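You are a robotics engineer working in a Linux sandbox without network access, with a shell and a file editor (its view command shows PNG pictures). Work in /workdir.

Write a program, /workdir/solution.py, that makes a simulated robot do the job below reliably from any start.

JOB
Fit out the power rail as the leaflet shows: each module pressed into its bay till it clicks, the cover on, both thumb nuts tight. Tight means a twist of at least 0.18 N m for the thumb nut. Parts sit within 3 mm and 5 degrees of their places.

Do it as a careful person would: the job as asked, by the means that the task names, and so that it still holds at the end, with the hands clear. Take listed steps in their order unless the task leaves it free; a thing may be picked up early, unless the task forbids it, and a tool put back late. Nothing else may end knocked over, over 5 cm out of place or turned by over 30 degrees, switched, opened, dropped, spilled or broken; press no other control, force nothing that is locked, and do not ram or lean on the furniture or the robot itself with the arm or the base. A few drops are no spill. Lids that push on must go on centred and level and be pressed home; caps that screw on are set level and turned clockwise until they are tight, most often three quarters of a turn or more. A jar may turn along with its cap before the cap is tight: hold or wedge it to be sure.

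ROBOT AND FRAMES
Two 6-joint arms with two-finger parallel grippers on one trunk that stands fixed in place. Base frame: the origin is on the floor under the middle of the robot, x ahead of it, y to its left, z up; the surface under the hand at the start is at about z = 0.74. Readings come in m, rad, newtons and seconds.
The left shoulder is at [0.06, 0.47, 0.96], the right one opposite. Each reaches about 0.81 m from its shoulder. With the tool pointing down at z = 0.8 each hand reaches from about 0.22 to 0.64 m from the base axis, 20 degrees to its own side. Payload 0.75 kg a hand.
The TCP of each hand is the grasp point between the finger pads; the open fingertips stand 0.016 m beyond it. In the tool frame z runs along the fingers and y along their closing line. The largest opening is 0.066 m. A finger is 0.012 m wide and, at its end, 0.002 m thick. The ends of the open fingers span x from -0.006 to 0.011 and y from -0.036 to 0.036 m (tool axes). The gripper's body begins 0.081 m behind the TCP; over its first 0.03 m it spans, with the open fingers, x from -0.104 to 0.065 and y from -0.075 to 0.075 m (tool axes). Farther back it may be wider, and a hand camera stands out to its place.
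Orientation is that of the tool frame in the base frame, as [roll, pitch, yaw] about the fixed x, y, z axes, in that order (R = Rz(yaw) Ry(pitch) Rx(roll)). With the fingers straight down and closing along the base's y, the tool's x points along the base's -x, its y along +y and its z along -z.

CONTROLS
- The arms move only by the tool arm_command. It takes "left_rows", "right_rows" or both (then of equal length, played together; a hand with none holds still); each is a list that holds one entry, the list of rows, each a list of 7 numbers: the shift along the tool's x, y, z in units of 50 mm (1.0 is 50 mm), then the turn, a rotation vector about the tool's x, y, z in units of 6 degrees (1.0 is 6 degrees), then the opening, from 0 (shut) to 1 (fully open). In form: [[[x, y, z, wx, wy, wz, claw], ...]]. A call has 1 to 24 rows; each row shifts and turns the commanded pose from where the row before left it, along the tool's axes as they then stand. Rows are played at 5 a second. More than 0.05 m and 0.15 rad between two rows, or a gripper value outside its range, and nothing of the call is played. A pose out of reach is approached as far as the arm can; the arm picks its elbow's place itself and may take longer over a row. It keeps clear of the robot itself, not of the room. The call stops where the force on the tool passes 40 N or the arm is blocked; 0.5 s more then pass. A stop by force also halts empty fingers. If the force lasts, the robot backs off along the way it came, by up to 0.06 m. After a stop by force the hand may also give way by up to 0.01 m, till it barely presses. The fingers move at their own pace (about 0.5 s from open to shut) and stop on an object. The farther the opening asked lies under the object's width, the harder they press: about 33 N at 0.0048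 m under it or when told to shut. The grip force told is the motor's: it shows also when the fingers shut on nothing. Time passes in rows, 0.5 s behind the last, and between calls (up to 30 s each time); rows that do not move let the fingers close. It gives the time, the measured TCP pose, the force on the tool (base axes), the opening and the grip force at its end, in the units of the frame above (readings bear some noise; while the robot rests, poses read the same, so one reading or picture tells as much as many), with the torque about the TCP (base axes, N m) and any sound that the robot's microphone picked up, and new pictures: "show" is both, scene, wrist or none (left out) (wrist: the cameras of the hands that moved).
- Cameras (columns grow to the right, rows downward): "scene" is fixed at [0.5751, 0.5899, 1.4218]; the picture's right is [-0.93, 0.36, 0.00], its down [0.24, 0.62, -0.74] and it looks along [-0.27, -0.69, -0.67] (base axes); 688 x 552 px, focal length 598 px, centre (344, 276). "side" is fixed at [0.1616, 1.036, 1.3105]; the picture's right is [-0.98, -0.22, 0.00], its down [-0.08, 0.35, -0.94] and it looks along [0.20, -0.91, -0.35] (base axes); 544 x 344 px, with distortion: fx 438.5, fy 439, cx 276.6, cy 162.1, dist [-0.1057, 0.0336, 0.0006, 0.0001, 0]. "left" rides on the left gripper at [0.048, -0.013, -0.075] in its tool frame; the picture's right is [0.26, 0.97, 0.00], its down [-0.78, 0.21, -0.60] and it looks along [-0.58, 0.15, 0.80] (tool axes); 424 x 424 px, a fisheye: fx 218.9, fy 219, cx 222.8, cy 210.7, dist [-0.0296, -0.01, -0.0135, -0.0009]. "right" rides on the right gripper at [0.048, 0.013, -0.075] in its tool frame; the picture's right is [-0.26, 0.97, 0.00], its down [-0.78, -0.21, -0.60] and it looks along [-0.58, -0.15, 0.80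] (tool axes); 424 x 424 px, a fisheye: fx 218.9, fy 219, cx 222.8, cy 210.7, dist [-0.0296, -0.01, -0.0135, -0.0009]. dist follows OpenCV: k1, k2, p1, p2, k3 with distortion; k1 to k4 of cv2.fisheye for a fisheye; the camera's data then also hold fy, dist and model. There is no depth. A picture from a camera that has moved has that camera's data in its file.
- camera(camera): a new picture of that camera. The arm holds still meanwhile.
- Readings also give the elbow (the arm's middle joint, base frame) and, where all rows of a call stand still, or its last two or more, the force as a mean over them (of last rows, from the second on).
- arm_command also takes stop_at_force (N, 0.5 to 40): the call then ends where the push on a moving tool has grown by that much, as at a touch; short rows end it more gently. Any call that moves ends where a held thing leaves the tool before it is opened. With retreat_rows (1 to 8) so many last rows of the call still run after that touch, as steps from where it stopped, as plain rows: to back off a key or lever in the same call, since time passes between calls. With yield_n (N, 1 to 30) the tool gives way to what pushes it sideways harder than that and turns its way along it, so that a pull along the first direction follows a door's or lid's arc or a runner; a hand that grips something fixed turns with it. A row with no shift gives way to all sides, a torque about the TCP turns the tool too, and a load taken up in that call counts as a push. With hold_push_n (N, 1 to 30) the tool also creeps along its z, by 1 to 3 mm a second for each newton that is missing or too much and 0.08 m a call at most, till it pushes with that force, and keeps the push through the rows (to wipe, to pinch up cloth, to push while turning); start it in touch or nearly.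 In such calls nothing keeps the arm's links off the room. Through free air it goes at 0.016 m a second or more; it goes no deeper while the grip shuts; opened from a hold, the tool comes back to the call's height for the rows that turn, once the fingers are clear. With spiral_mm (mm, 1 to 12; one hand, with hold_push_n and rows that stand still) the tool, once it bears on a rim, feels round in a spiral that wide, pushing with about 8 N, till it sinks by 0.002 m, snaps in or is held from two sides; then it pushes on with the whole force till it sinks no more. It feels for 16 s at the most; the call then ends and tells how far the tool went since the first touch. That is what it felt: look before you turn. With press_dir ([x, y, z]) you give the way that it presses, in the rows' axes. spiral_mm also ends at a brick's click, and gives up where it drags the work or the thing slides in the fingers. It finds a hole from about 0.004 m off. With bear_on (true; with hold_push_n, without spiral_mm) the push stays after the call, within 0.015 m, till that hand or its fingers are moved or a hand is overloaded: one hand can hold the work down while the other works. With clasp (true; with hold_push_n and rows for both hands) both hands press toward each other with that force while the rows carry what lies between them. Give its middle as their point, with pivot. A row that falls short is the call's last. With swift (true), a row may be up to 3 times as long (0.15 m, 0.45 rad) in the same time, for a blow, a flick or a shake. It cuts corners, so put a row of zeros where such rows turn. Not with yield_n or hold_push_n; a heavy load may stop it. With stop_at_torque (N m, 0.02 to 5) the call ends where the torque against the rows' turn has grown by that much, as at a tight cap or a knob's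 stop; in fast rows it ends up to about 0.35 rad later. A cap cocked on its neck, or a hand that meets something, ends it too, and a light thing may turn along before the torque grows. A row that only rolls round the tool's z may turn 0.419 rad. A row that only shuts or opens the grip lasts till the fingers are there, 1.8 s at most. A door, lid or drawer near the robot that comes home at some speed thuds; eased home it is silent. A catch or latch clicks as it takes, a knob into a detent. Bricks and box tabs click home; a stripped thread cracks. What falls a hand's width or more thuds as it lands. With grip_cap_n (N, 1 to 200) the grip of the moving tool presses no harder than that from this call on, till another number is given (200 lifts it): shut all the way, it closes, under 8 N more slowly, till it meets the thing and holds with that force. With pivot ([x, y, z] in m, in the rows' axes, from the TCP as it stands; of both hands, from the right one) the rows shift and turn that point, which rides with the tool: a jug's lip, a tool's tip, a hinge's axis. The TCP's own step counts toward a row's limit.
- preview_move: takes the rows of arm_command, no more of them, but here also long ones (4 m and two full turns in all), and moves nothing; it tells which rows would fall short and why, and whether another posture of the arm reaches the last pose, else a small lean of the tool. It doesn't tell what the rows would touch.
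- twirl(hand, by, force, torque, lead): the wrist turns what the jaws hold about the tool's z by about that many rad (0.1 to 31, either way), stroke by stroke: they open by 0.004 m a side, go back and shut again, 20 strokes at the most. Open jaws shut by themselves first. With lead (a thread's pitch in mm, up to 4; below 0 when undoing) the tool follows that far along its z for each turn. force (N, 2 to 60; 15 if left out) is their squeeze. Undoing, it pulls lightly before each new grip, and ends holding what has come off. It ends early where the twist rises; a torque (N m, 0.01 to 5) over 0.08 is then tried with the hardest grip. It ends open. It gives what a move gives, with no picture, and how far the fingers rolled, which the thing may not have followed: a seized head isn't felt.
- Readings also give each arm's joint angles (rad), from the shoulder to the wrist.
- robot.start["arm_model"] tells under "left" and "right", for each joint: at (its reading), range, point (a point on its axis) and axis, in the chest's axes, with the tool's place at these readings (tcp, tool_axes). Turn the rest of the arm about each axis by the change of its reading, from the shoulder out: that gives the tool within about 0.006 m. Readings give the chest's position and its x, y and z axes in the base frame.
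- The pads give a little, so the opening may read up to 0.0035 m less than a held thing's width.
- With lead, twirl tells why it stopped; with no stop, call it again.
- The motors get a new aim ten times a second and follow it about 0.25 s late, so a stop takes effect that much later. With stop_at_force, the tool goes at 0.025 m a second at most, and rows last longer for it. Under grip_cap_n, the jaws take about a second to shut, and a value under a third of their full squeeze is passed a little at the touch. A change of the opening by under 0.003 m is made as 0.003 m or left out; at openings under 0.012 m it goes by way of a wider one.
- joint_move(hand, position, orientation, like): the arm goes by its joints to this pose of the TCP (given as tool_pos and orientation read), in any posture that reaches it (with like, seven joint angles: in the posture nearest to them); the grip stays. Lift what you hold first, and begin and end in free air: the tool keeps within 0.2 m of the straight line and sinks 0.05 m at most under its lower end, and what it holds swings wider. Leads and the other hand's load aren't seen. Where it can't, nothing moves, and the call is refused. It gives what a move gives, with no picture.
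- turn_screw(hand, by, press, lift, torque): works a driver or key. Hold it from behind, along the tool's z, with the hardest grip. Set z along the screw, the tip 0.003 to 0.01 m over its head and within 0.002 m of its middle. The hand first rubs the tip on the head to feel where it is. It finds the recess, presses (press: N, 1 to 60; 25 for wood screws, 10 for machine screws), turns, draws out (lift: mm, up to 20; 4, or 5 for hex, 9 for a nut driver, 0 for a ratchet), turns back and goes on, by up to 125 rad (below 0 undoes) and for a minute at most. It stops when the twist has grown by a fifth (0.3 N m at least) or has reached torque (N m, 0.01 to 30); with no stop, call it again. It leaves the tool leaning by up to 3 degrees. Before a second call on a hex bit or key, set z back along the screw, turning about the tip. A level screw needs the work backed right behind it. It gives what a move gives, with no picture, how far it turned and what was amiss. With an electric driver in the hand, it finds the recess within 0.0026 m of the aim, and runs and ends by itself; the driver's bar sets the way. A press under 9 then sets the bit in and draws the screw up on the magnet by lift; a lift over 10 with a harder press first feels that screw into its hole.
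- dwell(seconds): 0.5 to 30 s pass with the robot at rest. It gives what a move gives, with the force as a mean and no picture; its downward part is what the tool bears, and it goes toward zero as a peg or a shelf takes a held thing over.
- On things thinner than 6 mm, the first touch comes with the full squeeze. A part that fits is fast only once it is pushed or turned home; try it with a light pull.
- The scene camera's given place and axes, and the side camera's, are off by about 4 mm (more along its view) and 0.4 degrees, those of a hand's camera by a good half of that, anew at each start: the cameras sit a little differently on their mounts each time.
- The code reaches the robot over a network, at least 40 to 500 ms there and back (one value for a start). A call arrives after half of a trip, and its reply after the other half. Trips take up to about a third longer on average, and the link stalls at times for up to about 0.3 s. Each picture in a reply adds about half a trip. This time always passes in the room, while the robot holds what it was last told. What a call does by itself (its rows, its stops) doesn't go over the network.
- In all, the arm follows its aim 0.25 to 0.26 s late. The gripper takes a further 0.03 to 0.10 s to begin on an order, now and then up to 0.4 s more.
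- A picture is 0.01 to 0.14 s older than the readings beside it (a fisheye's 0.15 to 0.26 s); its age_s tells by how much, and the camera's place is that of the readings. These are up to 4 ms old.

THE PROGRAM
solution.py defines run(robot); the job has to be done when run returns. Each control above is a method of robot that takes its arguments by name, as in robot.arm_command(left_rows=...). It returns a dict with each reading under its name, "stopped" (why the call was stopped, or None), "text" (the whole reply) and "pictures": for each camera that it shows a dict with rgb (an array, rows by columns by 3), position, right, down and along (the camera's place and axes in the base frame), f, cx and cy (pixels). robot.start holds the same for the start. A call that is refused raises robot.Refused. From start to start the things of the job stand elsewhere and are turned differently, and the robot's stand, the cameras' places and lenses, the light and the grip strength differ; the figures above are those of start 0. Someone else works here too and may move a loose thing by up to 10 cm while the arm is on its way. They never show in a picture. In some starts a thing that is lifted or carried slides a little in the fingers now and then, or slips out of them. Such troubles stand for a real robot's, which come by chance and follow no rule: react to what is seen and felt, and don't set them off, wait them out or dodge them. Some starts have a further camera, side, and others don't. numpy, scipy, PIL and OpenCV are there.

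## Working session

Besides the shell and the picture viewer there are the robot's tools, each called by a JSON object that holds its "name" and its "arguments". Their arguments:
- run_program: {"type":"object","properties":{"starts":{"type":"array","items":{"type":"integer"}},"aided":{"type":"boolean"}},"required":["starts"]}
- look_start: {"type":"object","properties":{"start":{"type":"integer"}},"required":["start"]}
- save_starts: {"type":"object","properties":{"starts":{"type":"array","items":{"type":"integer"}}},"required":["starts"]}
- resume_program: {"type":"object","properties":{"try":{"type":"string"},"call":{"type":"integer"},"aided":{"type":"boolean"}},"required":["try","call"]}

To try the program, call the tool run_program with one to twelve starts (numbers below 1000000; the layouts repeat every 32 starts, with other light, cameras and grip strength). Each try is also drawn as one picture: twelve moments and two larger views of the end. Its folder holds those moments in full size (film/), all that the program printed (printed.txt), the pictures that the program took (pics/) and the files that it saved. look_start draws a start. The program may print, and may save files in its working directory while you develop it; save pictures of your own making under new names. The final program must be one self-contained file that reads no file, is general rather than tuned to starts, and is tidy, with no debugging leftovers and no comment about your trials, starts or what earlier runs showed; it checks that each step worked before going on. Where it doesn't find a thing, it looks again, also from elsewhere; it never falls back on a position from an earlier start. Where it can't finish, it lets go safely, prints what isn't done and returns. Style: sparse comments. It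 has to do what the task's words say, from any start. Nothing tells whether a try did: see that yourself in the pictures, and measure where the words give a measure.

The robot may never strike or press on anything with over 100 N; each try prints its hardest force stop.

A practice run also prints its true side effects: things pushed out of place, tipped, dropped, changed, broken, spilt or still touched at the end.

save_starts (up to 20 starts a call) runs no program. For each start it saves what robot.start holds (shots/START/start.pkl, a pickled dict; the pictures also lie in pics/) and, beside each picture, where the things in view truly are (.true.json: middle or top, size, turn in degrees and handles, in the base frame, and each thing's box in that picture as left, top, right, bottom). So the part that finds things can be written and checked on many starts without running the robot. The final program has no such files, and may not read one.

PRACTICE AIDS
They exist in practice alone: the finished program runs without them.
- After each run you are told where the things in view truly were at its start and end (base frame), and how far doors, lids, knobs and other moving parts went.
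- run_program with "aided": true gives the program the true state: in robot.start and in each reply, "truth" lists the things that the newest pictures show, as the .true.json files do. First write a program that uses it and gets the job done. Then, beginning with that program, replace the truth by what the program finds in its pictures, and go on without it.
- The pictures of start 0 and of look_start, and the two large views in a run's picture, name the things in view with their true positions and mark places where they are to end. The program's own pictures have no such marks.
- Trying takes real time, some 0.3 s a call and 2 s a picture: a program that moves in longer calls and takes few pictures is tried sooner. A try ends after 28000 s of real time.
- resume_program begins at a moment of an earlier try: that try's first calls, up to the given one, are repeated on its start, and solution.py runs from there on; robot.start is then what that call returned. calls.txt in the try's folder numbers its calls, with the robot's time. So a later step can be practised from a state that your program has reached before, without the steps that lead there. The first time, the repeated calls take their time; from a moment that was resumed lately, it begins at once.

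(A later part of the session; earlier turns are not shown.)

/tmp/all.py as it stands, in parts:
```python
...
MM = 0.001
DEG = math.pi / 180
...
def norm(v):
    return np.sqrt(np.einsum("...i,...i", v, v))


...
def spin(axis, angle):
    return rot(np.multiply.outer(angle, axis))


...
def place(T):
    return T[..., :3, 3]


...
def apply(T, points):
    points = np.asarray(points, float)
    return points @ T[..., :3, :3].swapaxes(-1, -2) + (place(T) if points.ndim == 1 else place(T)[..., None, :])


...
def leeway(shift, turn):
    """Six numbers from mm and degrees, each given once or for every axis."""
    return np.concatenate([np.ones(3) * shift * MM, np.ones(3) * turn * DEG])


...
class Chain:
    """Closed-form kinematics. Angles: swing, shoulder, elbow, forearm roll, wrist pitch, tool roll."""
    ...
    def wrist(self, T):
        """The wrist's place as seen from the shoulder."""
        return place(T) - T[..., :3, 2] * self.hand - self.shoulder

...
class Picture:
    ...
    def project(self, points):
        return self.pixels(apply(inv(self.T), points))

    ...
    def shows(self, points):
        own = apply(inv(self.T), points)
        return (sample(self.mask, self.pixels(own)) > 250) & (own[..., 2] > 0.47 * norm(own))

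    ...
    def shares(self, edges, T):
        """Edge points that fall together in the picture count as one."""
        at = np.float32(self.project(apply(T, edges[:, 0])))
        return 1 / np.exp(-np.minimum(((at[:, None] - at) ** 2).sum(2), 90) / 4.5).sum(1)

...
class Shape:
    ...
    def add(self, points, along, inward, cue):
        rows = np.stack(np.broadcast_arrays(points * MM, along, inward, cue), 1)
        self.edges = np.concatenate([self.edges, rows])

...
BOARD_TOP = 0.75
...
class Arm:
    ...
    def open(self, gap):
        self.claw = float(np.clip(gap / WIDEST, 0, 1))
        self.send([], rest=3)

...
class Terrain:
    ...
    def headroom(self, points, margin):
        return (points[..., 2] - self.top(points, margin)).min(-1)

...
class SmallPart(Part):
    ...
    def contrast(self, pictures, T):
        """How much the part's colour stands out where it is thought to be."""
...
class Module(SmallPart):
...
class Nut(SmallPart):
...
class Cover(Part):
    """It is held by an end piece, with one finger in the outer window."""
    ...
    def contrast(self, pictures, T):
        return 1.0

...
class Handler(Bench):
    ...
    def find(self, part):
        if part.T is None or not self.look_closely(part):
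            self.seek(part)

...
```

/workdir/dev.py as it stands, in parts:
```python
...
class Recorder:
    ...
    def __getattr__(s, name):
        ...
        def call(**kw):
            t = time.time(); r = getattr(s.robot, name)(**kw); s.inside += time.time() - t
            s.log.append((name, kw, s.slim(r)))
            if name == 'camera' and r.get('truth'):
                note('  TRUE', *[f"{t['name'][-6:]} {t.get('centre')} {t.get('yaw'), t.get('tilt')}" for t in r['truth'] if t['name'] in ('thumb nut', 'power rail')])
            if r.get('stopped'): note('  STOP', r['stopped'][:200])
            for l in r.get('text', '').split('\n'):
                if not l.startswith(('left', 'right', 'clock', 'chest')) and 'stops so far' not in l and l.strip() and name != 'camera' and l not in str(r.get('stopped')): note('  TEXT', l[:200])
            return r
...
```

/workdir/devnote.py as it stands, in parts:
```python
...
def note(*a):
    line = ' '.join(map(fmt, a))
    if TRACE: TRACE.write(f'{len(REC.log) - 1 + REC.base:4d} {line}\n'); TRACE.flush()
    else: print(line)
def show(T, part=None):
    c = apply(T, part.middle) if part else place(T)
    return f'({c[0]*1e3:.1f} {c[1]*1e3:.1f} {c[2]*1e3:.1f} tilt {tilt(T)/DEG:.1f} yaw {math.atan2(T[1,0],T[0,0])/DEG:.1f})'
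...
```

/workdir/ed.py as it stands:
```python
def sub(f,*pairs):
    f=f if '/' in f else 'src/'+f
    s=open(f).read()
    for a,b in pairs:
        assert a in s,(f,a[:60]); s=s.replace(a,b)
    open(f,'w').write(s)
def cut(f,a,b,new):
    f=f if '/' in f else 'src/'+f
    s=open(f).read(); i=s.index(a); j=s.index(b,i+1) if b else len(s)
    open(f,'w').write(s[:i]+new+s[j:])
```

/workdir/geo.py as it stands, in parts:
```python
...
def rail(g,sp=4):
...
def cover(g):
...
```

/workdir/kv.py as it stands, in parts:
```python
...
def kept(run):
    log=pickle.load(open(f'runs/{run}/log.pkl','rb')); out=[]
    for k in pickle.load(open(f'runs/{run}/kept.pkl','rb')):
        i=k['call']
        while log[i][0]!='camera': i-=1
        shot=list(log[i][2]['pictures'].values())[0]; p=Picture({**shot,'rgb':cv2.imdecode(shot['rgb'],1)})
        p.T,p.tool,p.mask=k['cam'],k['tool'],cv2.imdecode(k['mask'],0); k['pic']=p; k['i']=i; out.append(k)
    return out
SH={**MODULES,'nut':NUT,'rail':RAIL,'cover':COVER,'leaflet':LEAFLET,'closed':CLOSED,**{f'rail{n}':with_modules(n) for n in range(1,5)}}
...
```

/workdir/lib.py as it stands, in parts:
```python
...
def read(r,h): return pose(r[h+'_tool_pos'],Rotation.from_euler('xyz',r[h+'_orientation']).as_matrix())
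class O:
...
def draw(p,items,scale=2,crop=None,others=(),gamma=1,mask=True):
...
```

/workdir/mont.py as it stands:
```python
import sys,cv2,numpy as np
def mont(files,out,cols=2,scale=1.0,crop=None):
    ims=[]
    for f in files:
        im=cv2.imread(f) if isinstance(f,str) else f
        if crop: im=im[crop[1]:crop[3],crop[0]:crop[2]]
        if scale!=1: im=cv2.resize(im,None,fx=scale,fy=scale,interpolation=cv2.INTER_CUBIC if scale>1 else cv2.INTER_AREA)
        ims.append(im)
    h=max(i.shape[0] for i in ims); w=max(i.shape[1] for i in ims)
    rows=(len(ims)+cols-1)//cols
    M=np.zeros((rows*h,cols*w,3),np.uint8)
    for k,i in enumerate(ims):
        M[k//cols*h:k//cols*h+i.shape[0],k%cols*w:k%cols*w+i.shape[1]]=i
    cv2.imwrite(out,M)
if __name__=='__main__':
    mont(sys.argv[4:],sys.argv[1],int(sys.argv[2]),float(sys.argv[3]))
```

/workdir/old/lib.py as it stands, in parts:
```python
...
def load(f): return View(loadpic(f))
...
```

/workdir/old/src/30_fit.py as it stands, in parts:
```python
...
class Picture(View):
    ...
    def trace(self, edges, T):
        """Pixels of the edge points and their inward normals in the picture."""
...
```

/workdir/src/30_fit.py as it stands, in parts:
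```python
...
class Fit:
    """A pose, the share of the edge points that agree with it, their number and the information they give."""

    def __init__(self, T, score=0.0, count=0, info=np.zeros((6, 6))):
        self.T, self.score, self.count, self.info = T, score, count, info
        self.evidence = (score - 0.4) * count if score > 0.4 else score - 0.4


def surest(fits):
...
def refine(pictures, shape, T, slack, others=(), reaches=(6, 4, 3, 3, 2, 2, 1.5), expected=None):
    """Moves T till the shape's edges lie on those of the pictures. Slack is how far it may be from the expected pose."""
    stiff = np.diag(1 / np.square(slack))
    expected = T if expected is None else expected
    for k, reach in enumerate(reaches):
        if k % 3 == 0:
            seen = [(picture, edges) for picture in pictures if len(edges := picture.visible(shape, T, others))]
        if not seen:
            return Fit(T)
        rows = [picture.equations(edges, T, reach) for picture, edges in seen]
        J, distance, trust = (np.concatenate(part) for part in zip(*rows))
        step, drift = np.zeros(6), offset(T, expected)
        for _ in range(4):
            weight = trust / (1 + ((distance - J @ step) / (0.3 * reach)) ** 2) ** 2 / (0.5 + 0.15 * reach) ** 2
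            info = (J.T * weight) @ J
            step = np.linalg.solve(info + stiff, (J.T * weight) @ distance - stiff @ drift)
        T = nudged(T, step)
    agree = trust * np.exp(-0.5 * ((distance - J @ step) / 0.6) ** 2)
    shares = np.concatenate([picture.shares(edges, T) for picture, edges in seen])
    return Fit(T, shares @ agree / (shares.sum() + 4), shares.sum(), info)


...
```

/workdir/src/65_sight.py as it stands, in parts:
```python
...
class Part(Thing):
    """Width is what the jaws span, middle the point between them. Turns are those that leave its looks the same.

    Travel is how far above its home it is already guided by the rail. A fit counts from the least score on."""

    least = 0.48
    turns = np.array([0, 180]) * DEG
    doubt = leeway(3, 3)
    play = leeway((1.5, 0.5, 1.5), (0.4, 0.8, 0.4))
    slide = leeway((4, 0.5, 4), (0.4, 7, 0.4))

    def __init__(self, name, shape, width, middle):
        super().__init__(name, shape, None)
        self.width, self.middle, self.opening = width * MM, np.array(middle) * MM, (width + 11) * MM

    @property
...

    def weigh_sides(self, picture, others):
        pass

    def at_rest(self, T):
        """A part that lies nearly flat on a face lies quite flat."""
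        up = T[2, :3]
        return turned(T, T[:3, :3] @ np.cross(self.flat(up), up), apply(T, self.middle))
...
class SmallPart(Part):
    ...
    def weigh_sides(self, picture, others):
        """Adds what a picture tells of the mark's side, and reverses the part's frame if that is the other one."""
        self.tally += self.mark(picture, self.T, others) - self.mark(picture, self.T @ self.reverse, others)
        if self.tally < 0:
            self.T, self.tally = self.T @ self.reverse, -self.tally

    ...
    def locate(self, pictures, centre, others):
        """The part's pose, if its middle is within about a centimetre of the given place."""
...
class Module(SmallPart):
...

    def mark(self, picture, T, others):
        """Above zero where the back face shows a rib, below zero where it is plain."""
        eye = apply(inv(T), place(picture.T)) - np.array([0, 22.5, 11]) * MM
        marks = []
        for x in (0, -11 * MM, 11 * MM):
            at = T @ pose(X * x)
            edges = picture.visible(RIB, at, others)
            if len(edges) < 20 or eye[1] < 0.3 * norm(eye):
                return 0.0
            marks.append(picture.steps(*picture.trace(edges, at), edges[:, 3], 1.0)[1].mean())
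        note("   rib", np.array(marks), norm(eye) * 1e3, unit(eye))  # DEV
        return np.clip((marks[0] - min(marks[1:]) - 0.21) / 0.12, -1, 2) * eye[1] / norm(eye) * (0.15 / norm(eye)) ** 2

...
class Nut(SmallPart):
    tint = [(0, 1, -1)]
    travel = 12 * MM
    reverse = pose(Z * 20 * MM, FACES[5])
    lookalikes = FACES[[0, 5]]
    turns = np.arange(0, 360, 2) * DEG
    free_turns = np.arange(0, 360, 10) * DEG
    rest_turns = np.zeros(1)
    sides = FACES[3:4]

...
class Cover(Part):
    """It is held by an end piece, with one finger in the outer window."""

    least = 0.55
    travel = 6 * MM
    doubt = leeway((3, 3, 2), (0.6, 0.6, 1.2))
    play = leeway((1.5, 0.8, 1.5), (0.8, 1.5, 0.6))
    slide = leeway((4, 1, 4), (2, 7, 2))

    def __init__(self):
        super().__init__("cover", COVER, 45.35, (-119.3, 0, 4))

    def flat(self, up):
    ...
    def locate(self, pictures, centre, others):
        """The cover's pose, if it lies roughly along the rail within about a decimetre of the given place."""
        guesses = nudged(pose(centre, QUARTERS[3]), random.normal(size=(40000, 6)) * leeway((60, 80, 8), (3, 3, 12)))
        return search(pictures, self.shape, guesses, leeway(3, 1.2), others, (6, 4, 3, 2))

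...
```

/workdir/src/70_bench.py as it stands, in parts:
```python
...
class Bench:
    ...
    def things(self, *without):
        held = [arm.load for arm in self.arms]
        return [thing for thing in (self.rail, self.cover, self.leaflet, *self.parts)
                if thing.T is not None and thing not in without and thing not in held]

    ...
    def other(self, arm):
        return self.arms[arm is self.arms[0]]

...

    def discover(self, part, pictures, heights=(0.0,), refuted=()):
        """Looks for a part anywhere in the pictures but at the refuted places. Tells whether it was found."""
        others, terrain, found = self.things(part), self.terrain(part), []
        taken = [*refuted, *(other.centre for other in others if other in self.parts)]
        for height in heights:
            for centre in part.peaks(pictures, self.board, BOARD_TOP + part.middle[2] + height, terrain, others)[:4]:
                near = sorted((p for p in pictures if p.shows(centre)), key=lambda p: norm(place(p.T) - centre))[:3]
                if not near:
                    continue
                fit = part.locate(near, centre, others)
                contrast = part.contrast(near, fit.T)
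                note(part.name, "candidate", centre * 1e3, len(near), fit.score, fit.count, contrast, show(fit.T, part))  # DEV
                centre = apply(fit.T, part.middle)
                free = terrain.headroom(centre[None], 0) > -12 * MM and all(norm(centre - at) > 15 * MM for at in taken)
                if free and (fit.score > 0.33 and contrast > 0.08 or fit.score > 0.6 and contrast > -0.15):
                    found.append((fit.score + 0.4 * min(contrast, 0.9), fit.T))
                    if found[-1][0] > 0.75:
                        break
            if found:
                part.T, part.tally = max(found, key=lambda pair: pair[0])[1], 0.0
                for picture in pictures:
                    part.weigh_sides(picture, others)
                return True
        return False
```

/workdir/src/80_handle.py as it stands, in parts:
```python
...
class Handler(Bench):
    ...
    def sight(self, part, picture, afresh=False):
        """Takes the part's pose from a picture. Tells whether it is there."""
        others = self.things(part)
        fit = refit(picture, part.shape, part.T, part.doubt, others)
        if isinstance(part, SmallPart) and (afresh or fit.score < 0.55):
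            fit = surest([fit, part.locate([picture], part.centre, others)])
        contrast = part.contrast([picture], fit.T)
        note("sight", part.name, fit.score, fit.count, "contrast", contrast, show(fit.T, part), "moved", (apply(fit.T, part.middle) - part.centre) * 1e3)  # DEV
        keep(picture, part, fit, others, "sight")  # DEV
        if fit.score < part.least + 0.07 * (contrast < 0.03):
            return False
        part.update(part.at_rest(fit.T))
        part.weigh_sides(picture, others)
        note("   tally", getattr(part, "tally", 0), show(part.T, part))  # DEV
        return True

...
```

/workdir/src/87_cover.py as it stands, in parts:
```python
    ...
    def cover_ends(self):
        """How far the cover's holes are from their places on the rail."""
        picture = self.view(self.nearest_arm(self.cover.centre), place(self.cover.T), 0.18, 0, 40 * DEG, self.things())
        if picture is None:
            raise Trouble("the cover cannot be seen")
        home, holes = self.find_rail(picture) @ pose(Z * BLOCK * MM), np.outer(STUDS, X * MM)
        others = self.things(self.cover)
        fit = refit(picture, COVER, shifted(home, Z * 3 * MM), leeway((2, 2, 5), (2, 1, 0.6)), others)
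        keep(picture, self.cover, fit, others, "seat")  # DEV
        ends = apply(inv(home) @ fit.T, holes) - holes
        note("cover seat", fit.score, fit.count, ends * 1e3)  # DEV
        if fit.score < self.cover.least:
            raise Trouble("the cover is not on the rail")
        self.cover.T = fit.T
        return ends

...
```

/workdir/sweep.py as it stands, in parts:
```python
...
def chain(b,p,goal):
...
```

```bash
cd /workdir && cat > t.py <<'E'
from kv import *
ks=kept('028_start72')
sel=[k for k in ks if k['i'] in (317,321,331,381,388,391,438,448,461,478,512,520)]
seen=set(); ims=[]
for k in sel:
    if k['i'] in seen: continue
    seen.add(k['i'])
    im=draw(k['pic'],[(SH[k['kind']],k['T'])],1,mask=False)[:340]
    cv2.putText(im,f"{k['i']} {k['tag']} {k['score']:.2f}",(2,im.shape[0]-6),0,.5,(255,255,255),1); ims.append(im)
mont(ims,'v/a.png',4)
E
python t.py
```

```text
(no output)
```

View /workdir/v/a.png

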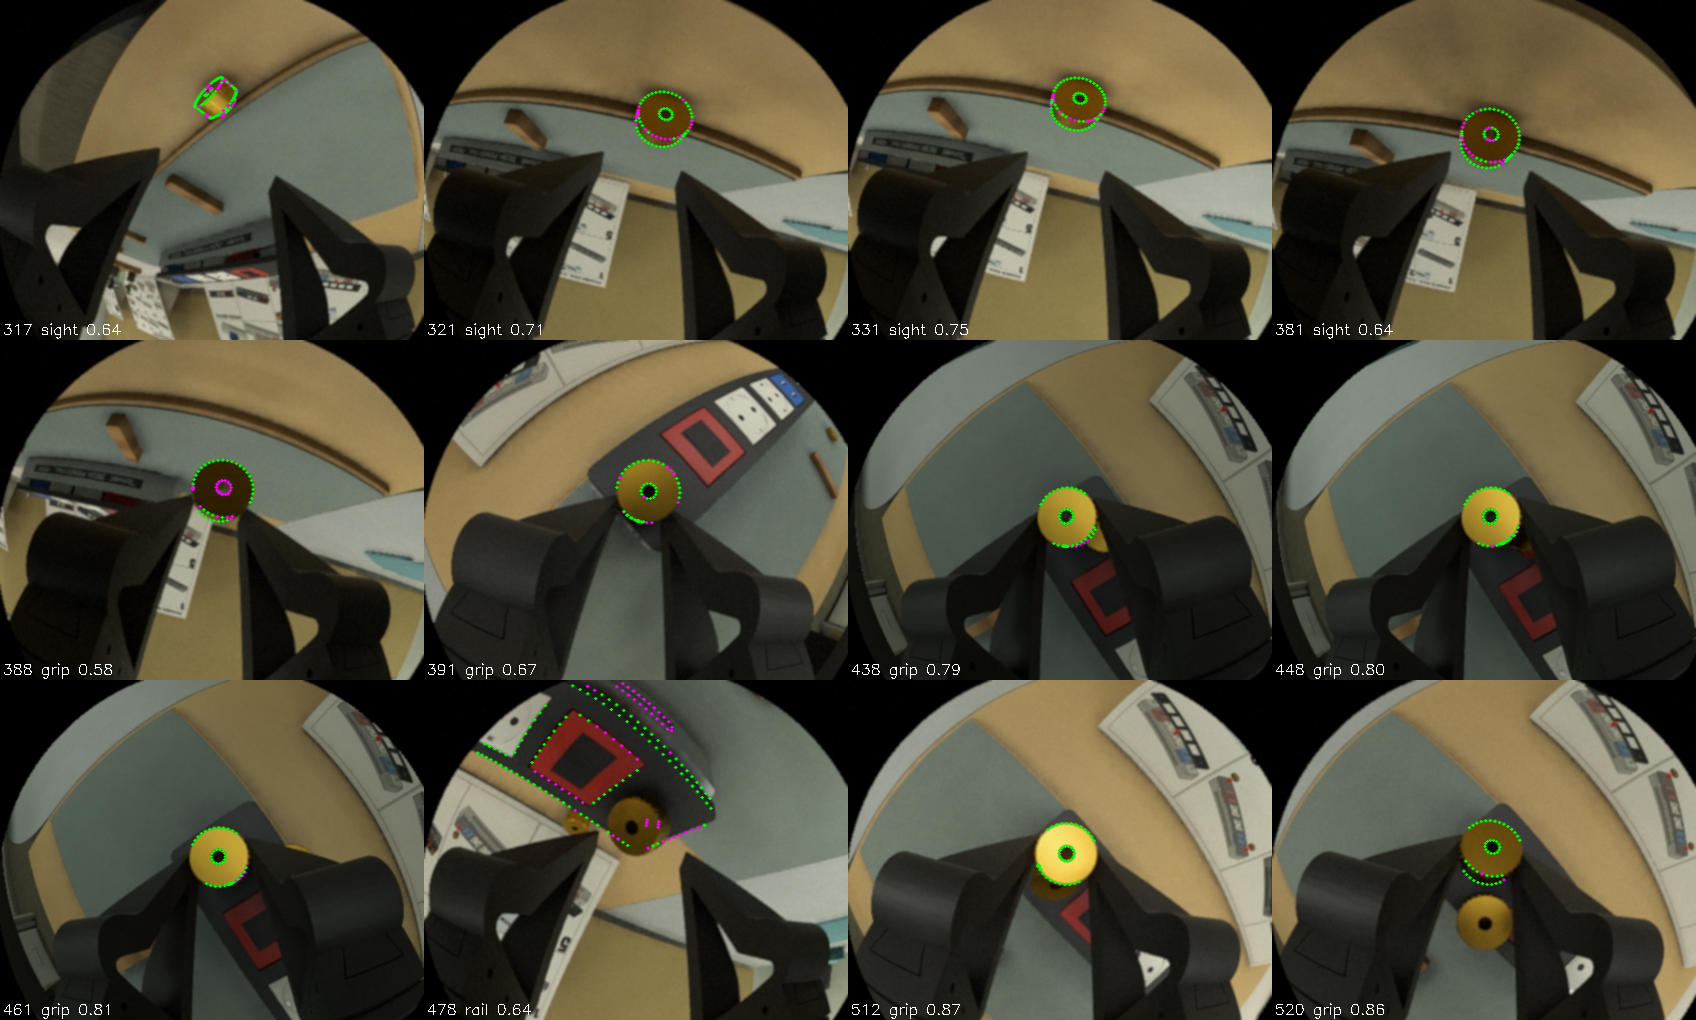

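```bash
cd /workdir && cat js.py; python js.py 028_start72 left 318 327; python - <<'E'
import pickle
log=pickle.load(open('/workdir/runs/028_start72/log.pkl','rb'))
for i in (322,323,324,325): print(i,log[i][2]['text'][:700].replace('\n',' | '))
E
```

```text
from lib import *
run,side,lo,hi=sys.argv[1],sys.argv[2],int(sys.argv[3]),int(sys.argv[4])
log=pickle.load(open(f'runs/{run}/log.pkl','rb')); ch=Chain(log[0][2],side); cmd=read(log[0][2],side)
t0=0
for i,(n,kw,r) in enumerate(log):
    if side+'_rows' in kw:
        st=[]
        for row in kw[side+'_rows'][0]:
            cmd=cmd@pose(np.array(row[:3])*.05,rot(np.array(row[3:6])*6*DEG)); st.append(norm(ch.wrist(cmd)))
        T=read(r,side); q,c=ch.inverse(T)*1e3,ch.inverse(cmd)*1e3
        f=lambda v:' '.join(f'{x:5.0f}' for x in v)
        if lo<=i<=hi: print(f'{i:3d} {len(st):2d} t {r["clock"]-t0:4.1f} st {st[0]:.3f} {max(st):.3f} {st[-1]:.3f} got {norm(ch.wrist(T)):.3f} q',f(q),'| err',f(q-c),'| xyz',f(offset(T,cmd)*U), 'STOP' if r['stopped'] else '')
        if r['stopped']: cmd=T
    t0=r.get('clock',t0)
318  3 t  3.1 st 0.328 0.328 0.328 got 0.333 q  -802   272  2176  -328   307   584 | err    -8     9   -16    -4     9     0 | xyz    -0    -5     0    -0     0    -0 
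319 24 t  5.4 st 0.332 0.333 0.325 got 0.329 q -1218   432  2189  1311   803 -2166 | err     1     0   -16   -19    -9    22 | xyz     0    -5     1    -0     1    -0 
320  6 t  1.7 st 0.325 0.330 0.330 got 0.332 q -1272   539  2179  1587   856 -2613 | err    -1    -1    -8   -18    -9    21 | xyz    -1    -2    -1     0     1    -0 
322  2 t  1.2 st 0.330 0.330 0.330 got 0.332 q -1269   568  2178  1599   862 -2661 | err    -7    -2    -9   -14   -12    16 | xyz    -3    -5    -0    -0     1    -0 
323  4 t  0.9 st 0.332 0.335 0.335 got 0.333 q -1270   590  2174  1625   864 -2695 | err     1   -54     8   -34   -14    52 | xyz    -0    -2    15    -0     1    -0 
324  2 t  0.8 st 0.340 0.340 0.340 got 0.334 q -1272   593  2171  1615   867 -2690 | err    -1   -96    23   -43   -10    54 | xyz    -0    -4    29    -2     0     0 
325  2 t  0.7 st 0.343 0.343 0.343 got 0.334 q -1271   592  2171  1618   866 -2692 | err    -1  -121    36   -30   -11    47 | xyz     0    -6    37    -3    -0    -0 
326  3 t  1.4 st 0.343 0.343 0.343 got 0.334 q -1272   592  2170  1622   873 -2685 | err    -2  -121    34   -25    -5    54 | xyz     1    -7    39    -2    -1    -1 
327  3 t  1.4 st 0.343 0.343 0.343 got 0.334 q -1272   592  2170  1619   869 -2685 | err    -2  -122    35   -28    -9    54 | xyz     0    -7    38    -3    -1    -1 
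322 clock: 569.7 | left_tool_pos: [0.3181, 0.151, 0.7858] | left_orientation: [-3.117, 0.937, 3.131] | left_contact_force: [-0.3, 4.0, 2.8] | left_torque: [-0.01, 0.13, -0.04] | left_finger_gap: 0.0369 | left_grip_force: 0.0 | left_joint angles: [1.271, 0.567, 0.0, 2.178, -1.599, 0.862, 2.66] | left_elbow: [0.1231, 0.268, 1.1809] | right_tool_pos: [0.2959, -0.3913, 0.9701] | right_orientation: [3.074, -0.005, -3.114] | right_contact_force: [2.0, -0.3, 0.4] | right_torque: [0.04, 0.05, 0.01] | right_finger_gap: 0.0503 | right_grip_force: 0.1 | right_joint angles: [0.267, -0.323, 0.0, 2.211, 0.072, 1.243, 0.215] | right_elbow: [0.0231, -0.4799, 1.263] | left joints allow a turn about the tool's z of: [1.92, -0.349] | chest position:
323 clock: 570.6 | left_tool_pos: [0.3183, 0.1498, 0.7798] | left_orientation: [-3.106, 0.941, 3.136] | left_contact_force: [-1.1, 3.7, 3.4] | left_torque: [-0.02, 0.07, -0.05] | left_finger_gap: 0.0369 | left_grip_force: 0.1 | left_joint angles: [1.271, 0.59, 0.0, 2.175, -1.623, 0.864, 2.693] | left_elbow: [0.1239, 0.2631, 1.176] | left hand out of reach, approached as far as the arm can: row 2 (row 2: the arm would meet the robot's body; short by 0.007 m and 0.0 rad) | right_tool_pos: [0.2959, -0.3913, 0.9702] | right_orientation: [3.074, -0.005, -3.114] | right_contact_force: [1.7, 0.8, -0.2] | right_torque: [-0.02, 0.02, 0.02] | right_finger_gap: 0.0503 | right_grip_force: 0.0 | right_joint angles: [0.267, -0.323, 0.0, 2.2
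324 clock: 571.4 | left_tool_pos: [0.318, 0.1502, 0.7791] | left_orientation: [-3.111, 0.941, 3.138] | left_contact_force: [-1.4, 3.8, 2.7] | left_torque: [-0.05, 0.12, -0.07] | left_finger_gap: 0.0369 | left_grip_force: 0.1 | left_joint angles: [1.271, 0.592, 0.0, 2.171, -1.618, 0.864, 2.691] | left_elbow: [0.1239, 0.2631, 1.176] | left hand out of reach, approached as far as the arm can: row 1 (row 1: the arm would meet the robot's body; short by 0.016 m and 0.035 rad) | right_tool_pos: [0.2959, -0.3913, 0.9702] | right_orientation: [3.074, -0.005, -3.114] | right_contact_force: [1.8, 0.9, -0.7] | right_torque: [0.01, 0.02, 0.0] | right_finger_gap: 0.0503 | right_grip_force: 0.0 | right_joint angles: [0.267, -0.323, 0.0, 2.2
325 clock: 572.1 | left_tool_pos: [0.318, 0.15, 0.7792] | left_orientation: [-3.109, 0.941, 3.138] | left_contact_force: [-1.0, 4.4, 2.6] | left_torque: [-0.03, 0.13, -0.08] | left_finger_gap: 0.0369 | left_grip_force: 0.0 | left_joint angles: [1.271, 0.592, 0.0, 2.171, -1.618, 0.864, 2.691] | left_elbow: [0.1239, 0.2631, 1.176] | left hand out of reach, approached as far as the arm can: row 1 (row 1: the arm would meet the robot's body; short by 0.008 m and 0.017 rad) | right_tool_pos: [0.2959, -0.3913, 0.9702] | right_orientation: [3.074, -0.005, -3.114] | right_contact_force: [2.5, 1.0, -0.4] | right_torque: [-0.03, 0.03, 0.05] | right_finger_gap: 0.0503 | right_grip_force: 0.0 | right_joint angles: [0.267, -0.323, 0.0, 2.2
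```

```bash
cd /workdir && cat > t.py <<'E'
from lib import *
import re,collections
C=collections.Counter()
for d in sorted(glob.glob('runs/02[3-8]_*')):
    if not os.path.exists(d+'/log.pkl'): continue
    log=pickle.load(open(d+'/log.pkl','rb'))
    ch={s:Chain(log[0][2],s) for s in ('left','right')}
    for i,(n,kw,r) in enumerate(log):
        for l in r.get('text','').split('\n'):
            if l.startswith(('left ','right ')) and 'joints allow' not in l:
                key=re.sub(r'[-\d.]+','#',l)[:150].replace('right','S').replace('left','S')
                C[key]+=1
                if 'body' in l:
                    s=l.split()[0]; T=read(r,s)
                    print(d[5:],i,s,place(T),'wrist',ch[s].wrist(T)+ch[s].shoulder,l[l.find('(row'):][:90])
for k,v in C.most_common(): print(v,k)
E
python t.py | cut -c1-220 | tail -60
```

```text
025_start65 104 right [ 0.34 -0.22  0.83] wrist [ 0.2  -0.28  0.95] (row 14: the arm would meet the robot's body; short by 0.005 m and 0.052 rad)
025_start65 105 right [ 0.34 -0.22  0.83] wrist [ 0.2  -0.28  0.95] (row 1: the arm would meet the robot's body; short by 0.008 m and 0.017 rad)
028_start72 323 left [0.32 0.15 0.78] wrist [0.16 0.16 0.9 ] (row 2: the arm would meet the robot's body; short by 0.007 m and 0.0 rad)
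028_start72 324 left [0.32 0.15 0.78] wrist [0.16 0.16 0.9 ] (row 1: the arm would meet the robot's body; short by 0.016 m and 0.035 rad)
028_start72 325 left [0.32 0.15 0.78] wrist [0.16 0.16 0.9 ] (row 1: the arm would meet the robot's body; short by 0.008 m and 0.017 rad)
028_start72 333 left [0.32 0.15 0.78] wrist [0.16 0.16 0.9 ] (row 2: the arm would meet the robot's body; short by 0.005 m and 0.0 rad)
028_start72 334 left [0.32 0.15 0.78] wrist [0.16 0.16 0.9 ] (row 1: the arm would meet the robot's body; short by 0.012 m and 0.017 rad)
028_start72 335 left [0.32 0.15 0.78] wrist [0.16 0.16 0.9 ] (row 1: the arm would meet the robot's body; short by 0.008 m and 0.017 rad)
028_start72 343 left [0.32 0.15 0.78] wrist [0.16 0.16 0.9 ] (row 1: the arm would meet the robot's body; short by 0.004 m and 0.0 rad)
028_start72 344 left [0.32 0.15 0.78] wrist [0.16 0.16 0.9 ] (row 1: the arm would meet the robot's body; short by 0.013 m and 0.017 rad)
028_start72 345 left [0.32 0.15 0.78] wrist [0.16 0.16 0.9 ] (row 1: the arm would meet the robot's body; short by 0.007 m and 0.017 rad)
028_start72 353 left [0.32 0.15 0.78] wrist [0.16 0.15 0.9 ] (row 1: the arm would meet the robot's body; short by 0.005 m and 0.0 rad)
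028_start72 354 left [0.32 0.15 0.78] wrist [0.16 0.15 0.9 ] (row 1: the arm would meet the robot's body; short by 0.014 m and 0.017 rad)
028_start72 355 left [0.32 0.15 0.78] wrist [0.16 0.15 0.9 ] (row 1: the arm would meet the robot's body; short by 0.014 m and 0.017 rad)
028_start72 373 left [0.32 0.14 0.78] wrist [0.16 0.15 0.89] (row 2: the arm would meet the robot's body; short by 0.007 m and 0.017 rad)
028_start72 374 left [0.32 0.14 0.78] wrist [0.16 0.15 0.89] (row 1: the arm would meet the robot's body; short by 0.007 m and 0.035 rad)
028_start72 375 left [0.32 0.14 0.78] wrist [0.16 0.15 0.89] (row 1: the arm would meet the robot's body; short by 0.008 m and 0.017 rad)
028_start72 383 left [0.32 0.14 0.78] wrist [0.16 0.15 0.89] (row 3: the arm would meet the robot's body; short by 0.006 m and 0.017 rad)
028_start72 384 left [0.32 0.14 0.78] wrist [0.16 0.15 0.89] (row 1: the arm would meet the robot's body; short by 0.007 m and 0.017 rad)
028_start72 385 left [0.32 0.14 0.78] wrist [0.16 0.15 0.89] (row 1: the arm would meet the robot's body; short by 0.007 m and 0.017 rad)
20 S hand out of reach, approached as far as the arm can: row # (row #: the arm would meet the robot's body; short by # m and # rad)
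```

```bash
cd /workdir
python - <<'E'
from ed import *
sub('30_fit.py',('''    """A pose, the share of the edge points that agree with it, their number and the information they give."""

    def __init__(self, T, score=0.0, count=0, info=np.zeros((6, 6))):
        self.T, self.score, self.count, self.info = T, score, count, info
''','''    """A pose, the share of the edge points that agree with it, their number and the information they give.

    Weakest is that share among the edges of the direction that agrees least."""

    def __init__(self, T, score=0.0, count=0, info=np.zeros((6, 6)), weakest=0.0):
        self.T, self.score, self.count, self.info, self.weakest = T, score, count, info, weakest
'''),('''    return Fit(T, shares @ agree / (shares.sum() + 4), shares.sum(), info)
''','''    normals = np.concatenate([picture.trace(edges, T)[1] for picture, edges in seen])
    ways = (spin(Z, np.arange(6) * math.pi / 6)[:, :2, 0] @ normals.T) ** 4 * shares
    return Fit(T, shares @ agree / (shares.sum() + 4), shares.sum(), info, (ways @ agree / (ways.sum(1) + 1)).min())
'''))
sub('../dev.py',("if not l.startswith(('left', 'right', 'clock', 'chest'))","if not l.startswith(('left_', 'right_', 'left joints', 'right joints', 'clock', 'chest'))"))
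E
cat ed.py; sed -n 1,40p devnote.py
cat > t.py <<'E'
from kv import *
rows=[]
for d in sorted(glob.glob('runs/02[578]_*')):
    run=d[5:]
    for k in kept(run):
        if k['tag']!='sight': continue
        kind=k['kind']
        part=Nut() if kind=='nut' else Cover() if kind=='cover' else Module(kind)
        others=[O(SH[n],T) for n,T in k['others'] if n in SH]
        f=refine([k['pic']],part.shape,k['T'],leeway(1,1),others,(2,1.5))
        c=part.contrast([k['pic']],f.T)
        rows.append((run,k['i'],kind,f.score,f.weakest,c,f.count,f.T,k['others']))
pickle.dump(rows,open('/tmp/sights.pkl','wb'))
print(len(rows))
E
python t.py
```

```text
def sub(f,*pairs):
    f=f if '/' in f else 'src/'+f
    s=open(f).read()
    for a,b in pairs:
        assert a in s,(f,a[:60]); s=s.replace(a,b)
    open(f,'w').write(s)
def cut(f,a,b,new):
    f=f if '/' in f else 'src/'+f
    s=open(f).read(); i=s.index(a); j=s.index(b,i+1) if b else len(s)
    open(f,'w').write(s[:i]+new+s[j:])
def fmt(a):
    if isinstance(a, (float, np.floating)): return f'{a:.2f}'
    if isinstance(a, np.ndarray): return '[' + ' '.join(f'{v:.2f}' if abs(v) < 10 else f'{v:.1f}' for v in a.ravel()) + ']'
    return str(a)
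TRACE = None
def note(*a):
    line = ' '.join(map(fmt, a))
    if TRACE: TRACE.write(f'{len(REC.log) - 1 + REC.base:4d} {line}\n'); TRACE.flush()
    else: print(line)
def show(T, part=None):
    c = apply(T, part.middle) if part else place(T)
    return f'({c[0]*1e3:.1f} {c[1]*1e3:.1f} {c[2]*1e3:.1f} tilt {tilt(T)/DEG:.1f} yaw {math.atan2(T[1,0],T[0,0])/DEG:.1f})'
KEPT = []
def with_modules(n): return RAIL.joined(*[(MODULES[c], np.array([x, 0, FLOOR + 1]) * MM) for c, x in list(zip(ORDER, BAYS))[:n]]) if n else RAIL
def kind(t):
    if t.shape is CLOSED: return 'closed'
    if t.name == 'rail': return 'rail' + str((len(t.shape.boxes) - len(RAIL.boxes)) // 2 or '')
    return next((n for n, s in {**MODULES, 'nut': NUT, 'cover': COVER}.items() if s is t.shape), t.name)
def keep(picture, part, fit, others, tag):
    if TRACE: KEPT.append(dict(call=len(REC.log) - 1, tag=tag, kind=kind(part), T=fit.T, score=fit.score, cam=picture.T, tool=picture.tool, mask=cv2.imencode('.png', picture.mask)[1],
        others=[(kind(o), o.T) for o in others]))
468Traceback (most recent call last):
  File "<stdin>", line 17, in <module>
  File "/workdir/ed.py", line 3, in sub
    s=open(f).read()
      ~~~~^^^
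FileNotFoundError: [Errno 2] No such file or directory: '../dev.py'
```

```bash
cd /workdir && python - <<'E'
from ed import *
sub('./dev.py',("if not l.startswith(('left', 'right', 'clock', 'chest'))","if not l.startswith(('left_', 'right_', 'left joints', 'right joints', 'clock', 'chest'))"))
E
cat > t.py <<'E'
from kv import *
rows=pickle.load(open('/tmp/sights.pkl','rb'))
sel=[r for r in rows if r[3]>0.38 and (r[3]<0.56 or r[4]<0.45 or (r[2]=='nut' and r[5]<0.45))]
print(len(sel))
K={}; ims=[]
for n,r in enumerate(sel):
    if r[0] not in K: K[r[0]]=kept(r[0])
    k=[k for k in K[r[0]] if k['i']==r[1] and k['tag']=='sight'][0]
    part=Nut() if r[2]=='nut' else Cover() if r[2]=='cover' else Module(r[2])
    u,v=k['pic'].project(apply(r[7],part.middle))
    rad=45 if r[2]=='nut' else 70
    im=cv2.resize(draw(k['pic'],[(part.shape,r[7])],2,(u,v,rad),mask=False),(180,180))
    cv2.putText(im,f"{r[0][2:3]}/{r[0][9:]}:{r[1]}",(2,12),0,.45,(255,255,255),1)
    cv2.putText(im,f"{r[3]:.2f} {r[4]:.2f} c{r[5]:.2f}",(2,175),0,.45,(255,255,255),1); ims.append(im)
mont(ims,'v/a.png',9)
E
python t.py
```

```text
84
```

View /workdir/v/a.png

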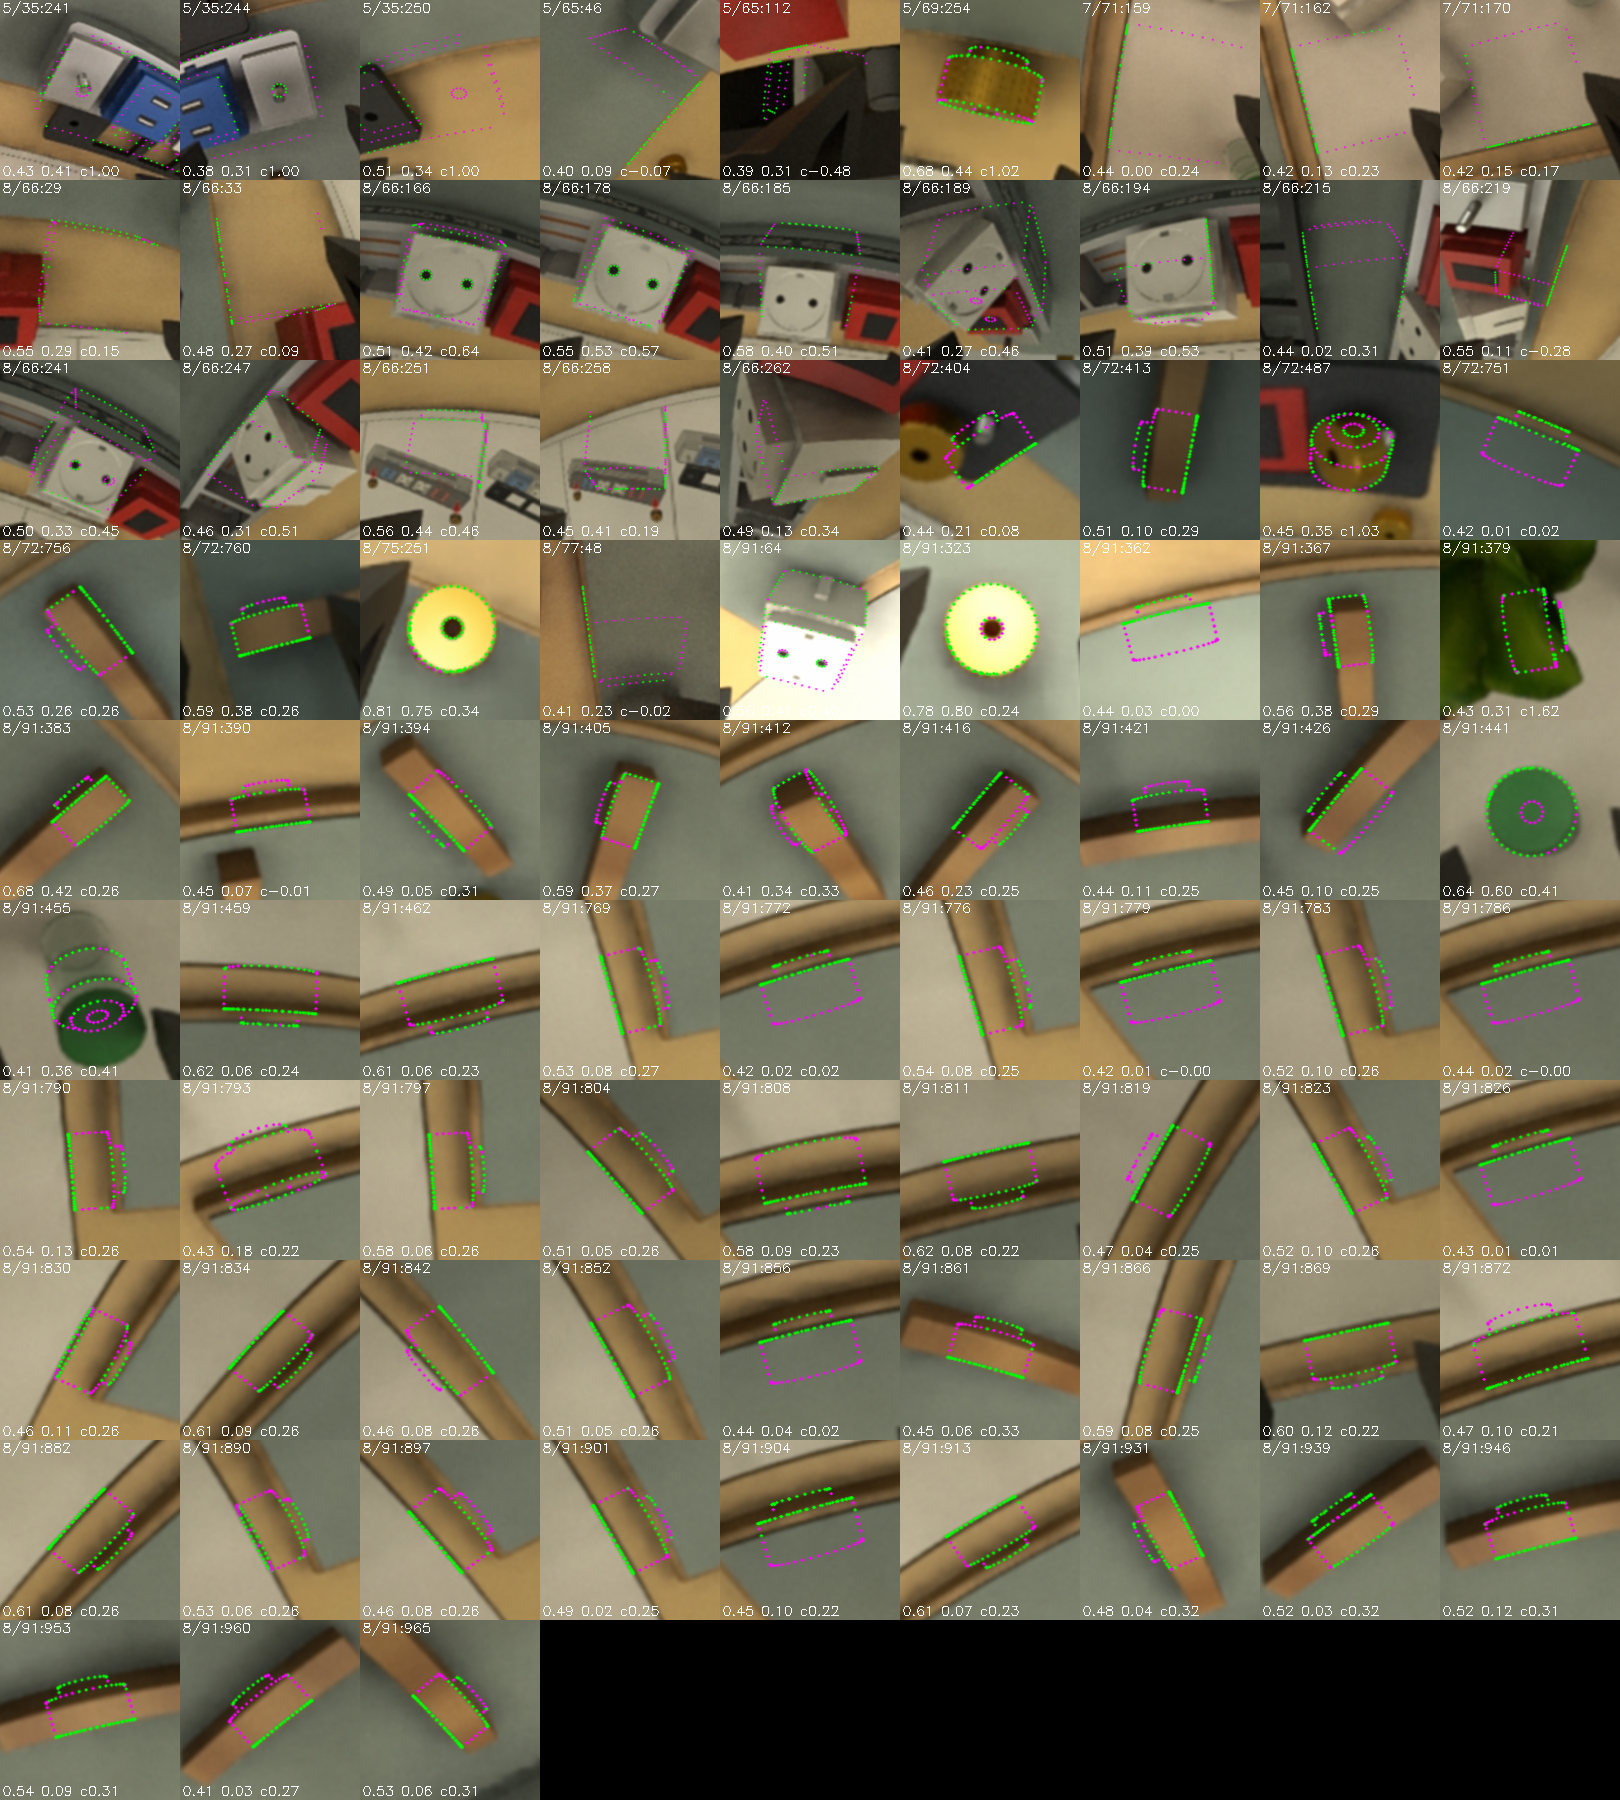

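```bash
cd /workdir && python - <<'E'
from ed import *
sub('65_sight.py',
('''    Travel is how far above its home it is already guided by the rail. A fit counts from the least score on."""

    least = 0.48
''','''    Travel is how far above its home it is already guided by the rail."""

'''),
('''    def weigh_sides(self, picture, others):
        pass
''','''    def weigh_sides(self, picture, others):
        pass

    def plausible(self, fit, contrast):
        return fit.score > 0.55
'''),
('''    def mark(self, picture, T, others):
        """Above zero where the back face''','''    def plausible(self, fit, contrast):
        return fit.score > 0.48 + 0.07 * (contrast < 0.03) and fit.weakest > 0.33

    def mark(self, picture, T, others):
        """Above zero where the back face'''),
('''    def mark(self, picture, T, others):
        """Above zero where the underside''','''    def plausible(self, fit, contrast):
        return fit.score > 0.42 and fit.weakest + 0.4 * min(contrast, 0.9) > 0.6

    def mark(self, picture, T, others):
        """Above zero where the underside'''),
('    tint = [(0, 1, -1)]','    tint = [(0, 1, -1), (3.1, -2, -1)]'),
('    least = 0.55\n',''))
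sub('80_handle.py',('if fit.score < part.least + 0.07 * (contrast < 0.03):','if not part.plausible(fit, contrast):'),
('fit.score, fit.count, "contrast"','fit.score, fit.weakest, fit.count, "contrast"'))
sub('87_cover.py',('if fit.score < self.cover.least:','if not self.cover.plausible(fit, 0):'))
sub('70_bench.py',('len(near), fit.score, fit.count','len(near), fit.score, fit.weakest, fit.count'))
E
cat surv.py; cat > t.py <<'E'
from kv import *
rows=pickle.load(open('/tmp/sights.pkl','rb'))
for kind in ('white','red','blue','nut','cover'):
    a=np.array([r[3:6] for r in rows if r[2]==kind and r[3]>.56 and r[4]>.45]); print(kind,len(a),np.percentile(a,[0,5,25,50],axis=0).T)
print([r[:7] for r in rows if r[0]=='028_start91' and r[1]==64])
E
python t.py
```

```text
"""surv.py runs... : replays the survey and compares with the layouts' truth"""
from lib import *
import lib
lines=[]; lib.note=lambda *a:lines.append(' '.join(map(fmt,a)))
for run in sys.argv[1:]:
    run=os.path.basename(run); lines.clear(); b=Fitter(Replay(run)); t0=time.time()
    try: b.survey()
    except (End,Trouble) as e: print(run,'ended',repr(e)); continue
    th=truth(int(run.split('start')[1])); out=[]
    for p in b.parts:
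        if p.T is None: out.append(p.name[:3]+' NONE'); continue
        c=[t for t in th if t['name'].split()[0]==p.name.split()[0]]
        d=min(norm(np.array(t['centre'])-p.centre) for t in c); out.append(f'{p.name[:3]} {d*1e3:.0f}/{tilt(p.T)/DEG:.0f}')
    print(run,*out,f'{time.time()-t0:.0f}s',sep='  ')
    if len(sys.argv)==2: print(*[l for l in lines if 'rib' not in l and 'boss' not in l and 'surp' not in l],sep='\n')
white 97 [[ 0.56  0.62  0.73  0.78]
 [ 0.46  0.56  0.67  0.72]
 [-0.15 -0.06  0.34  0.54]]
red 60 [[0.67 0.74 0.79 0.83]
 [0.58 0.67 0.76 0.8 ]
 [0.58 0.6  0.83 0.94]]
blue 56 [[0.69 0.72 0.76 0.8 ]
 [0.62 0.66 0.71 0.75]
 [0.63 0.65 0.84 0.98]]
nut 106 [[0.56 0.64 0.72 0.76]
 [0.52 0.58 0.64 0.73]
 [0.24 0.61 0.83 0.95]]
cover 40 [[0.67 0.71 0.76 0.79]
 [0.59 0.64 0.71 0.75]
 [1.   1.   1.   1.  ]]
[('028_start91', 64, 'white', np.float64(0.5566760194221018), np.float64(0.4063218864626744), np.float32(0.39972782), np.float32(97.72743))]
```

```bash
cd /workdir && python - <<'E'
from ed import *
cut('70_bench.py','    def discover(self',None,'''    def discover(self, part, pictures, heights=(0.0,), refuted=()):
        """Looks for a part anywhere in the pictures but at the refuted places. Tells whether it was found."""
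        others, terrain, best = self.things(part), self.terrain(part), (0.0, None)
        taken = [*refuted, *(other.centre for other in others if other in self.parts)]
        peaks = [part.peaks(pictures, self.board, BOARD_TOP + part.middle[2] + height, terrain, others)[:4] for height in heights]
        for centre in itertools.chain(*itertools.zip_longest(*peaks)):
            near = centre is not None and sorted((p for p in pictures if p.shows(centre)), key=lambda p: norm(place(p.T) - centre))
            if not near or best[0] > 0.75:
                continue
            fit = part.locate(near[:3], centre, others)
            contrast = part.contrast(near[:3], fit.T)
            note(part.name, "candidate", centre * 1e3, len(near), fit.score, fit.weakest, fit.count, contrast, show(fit.T, part))  # DEV
            centre = apply(fit.T, part.middle)
            merit = 0.5 * (fit.score + fit.weakest) + 0.4 * min(contrast, 0.9)
            free = terrain.headroom(centre[None], 0) > -12 * MM and all(norm(centre - at) > 15 * MM for at in taken)
            if free and merit > max(best[0], part.faintest):
                best = merit, fit.T
        part.T, part.tally = best[1], 0.0
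        for picture in pictures if best[0] else ():
            part.weigh_sides(picture, others)
        return best[0] > 0
''')
sub('65_sight.py',('    turns = np.array([0, 180]) * DEG\n','    faintest = 0.36\n    turns = np.array([0, 180]) * DEG\n'))
E
sed -i 's/out.append(f.{p.name\[:3\]} {d\*1e3:.0f}\/{tilt(p.T)\/DEG:.0f}.)/&/' surv.py
(python surv.py runs/027_* > /tmp/s1.txt &  python surv.py runs/028_* > /tmp/s2.txt; wait); cat /tmp/s1.txt /tmp/s2.txt
```

```text
027_start71  blu 4/0  red 5/1  whi 4/1  whi 6/12  thu 6/2  thu 7/4  18s
027_start73  blu 5/0  red 6/16  whi 3/12  whi 4/0  thu 4/2  thu 5/1  15s
027_start74  blu 4/1  red 6/0  whi 7/1  whi 5/1  thu 6/90  thu 4/158  15s
027_start76  blu 5/0  red 4/0  whi 4/1  whi NONE  thu 5/7  thu 5/4  17s
027_start85  blu 3/0  red 5/13  whi 4/1  whi 5/14  thu 3/4  thu 6/2  15s
027_start86  blu 9/20  red 4/1  whi 2/1  whi 7/0  thu 3/2  thu 7/1  15s
028_start66  blu 4/16  red 9/16  whi 8/0  whi 6/1  thu 8/1  thu 6/14  15s
028_start72  blu 10/1  red 7/12  whi 9/1  whi 5/12  thu 7/0  thu 8/177  17s
028_start75  blu 1/0  red 4/1  whi 3/0  whi 3/0  thu 3/3  thu 3/2  14s
028_start77  blu 4/1  red 4/16  whi 2/1  whi 4/0  thu 4/3  thu 3/13  15s
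028_start78  blu 6/0  red 7/15  whi 5/0  whi 4/0  thu 6/3  thu 4/3  15s
028_start82  blu 3/0  red 4/11  whi 3/0  whi 3/0  thu 5/14  thu 3/1  15s
028_start91  blu 3/0  red 4/1  whi 3/0  whi 3/2  thu 3/1  thu 2/17  16s
028_start95  blu 3/1  red 2/0  whi 3/1  whi 2/1  thu 3/5  thu 2/15  15s
```

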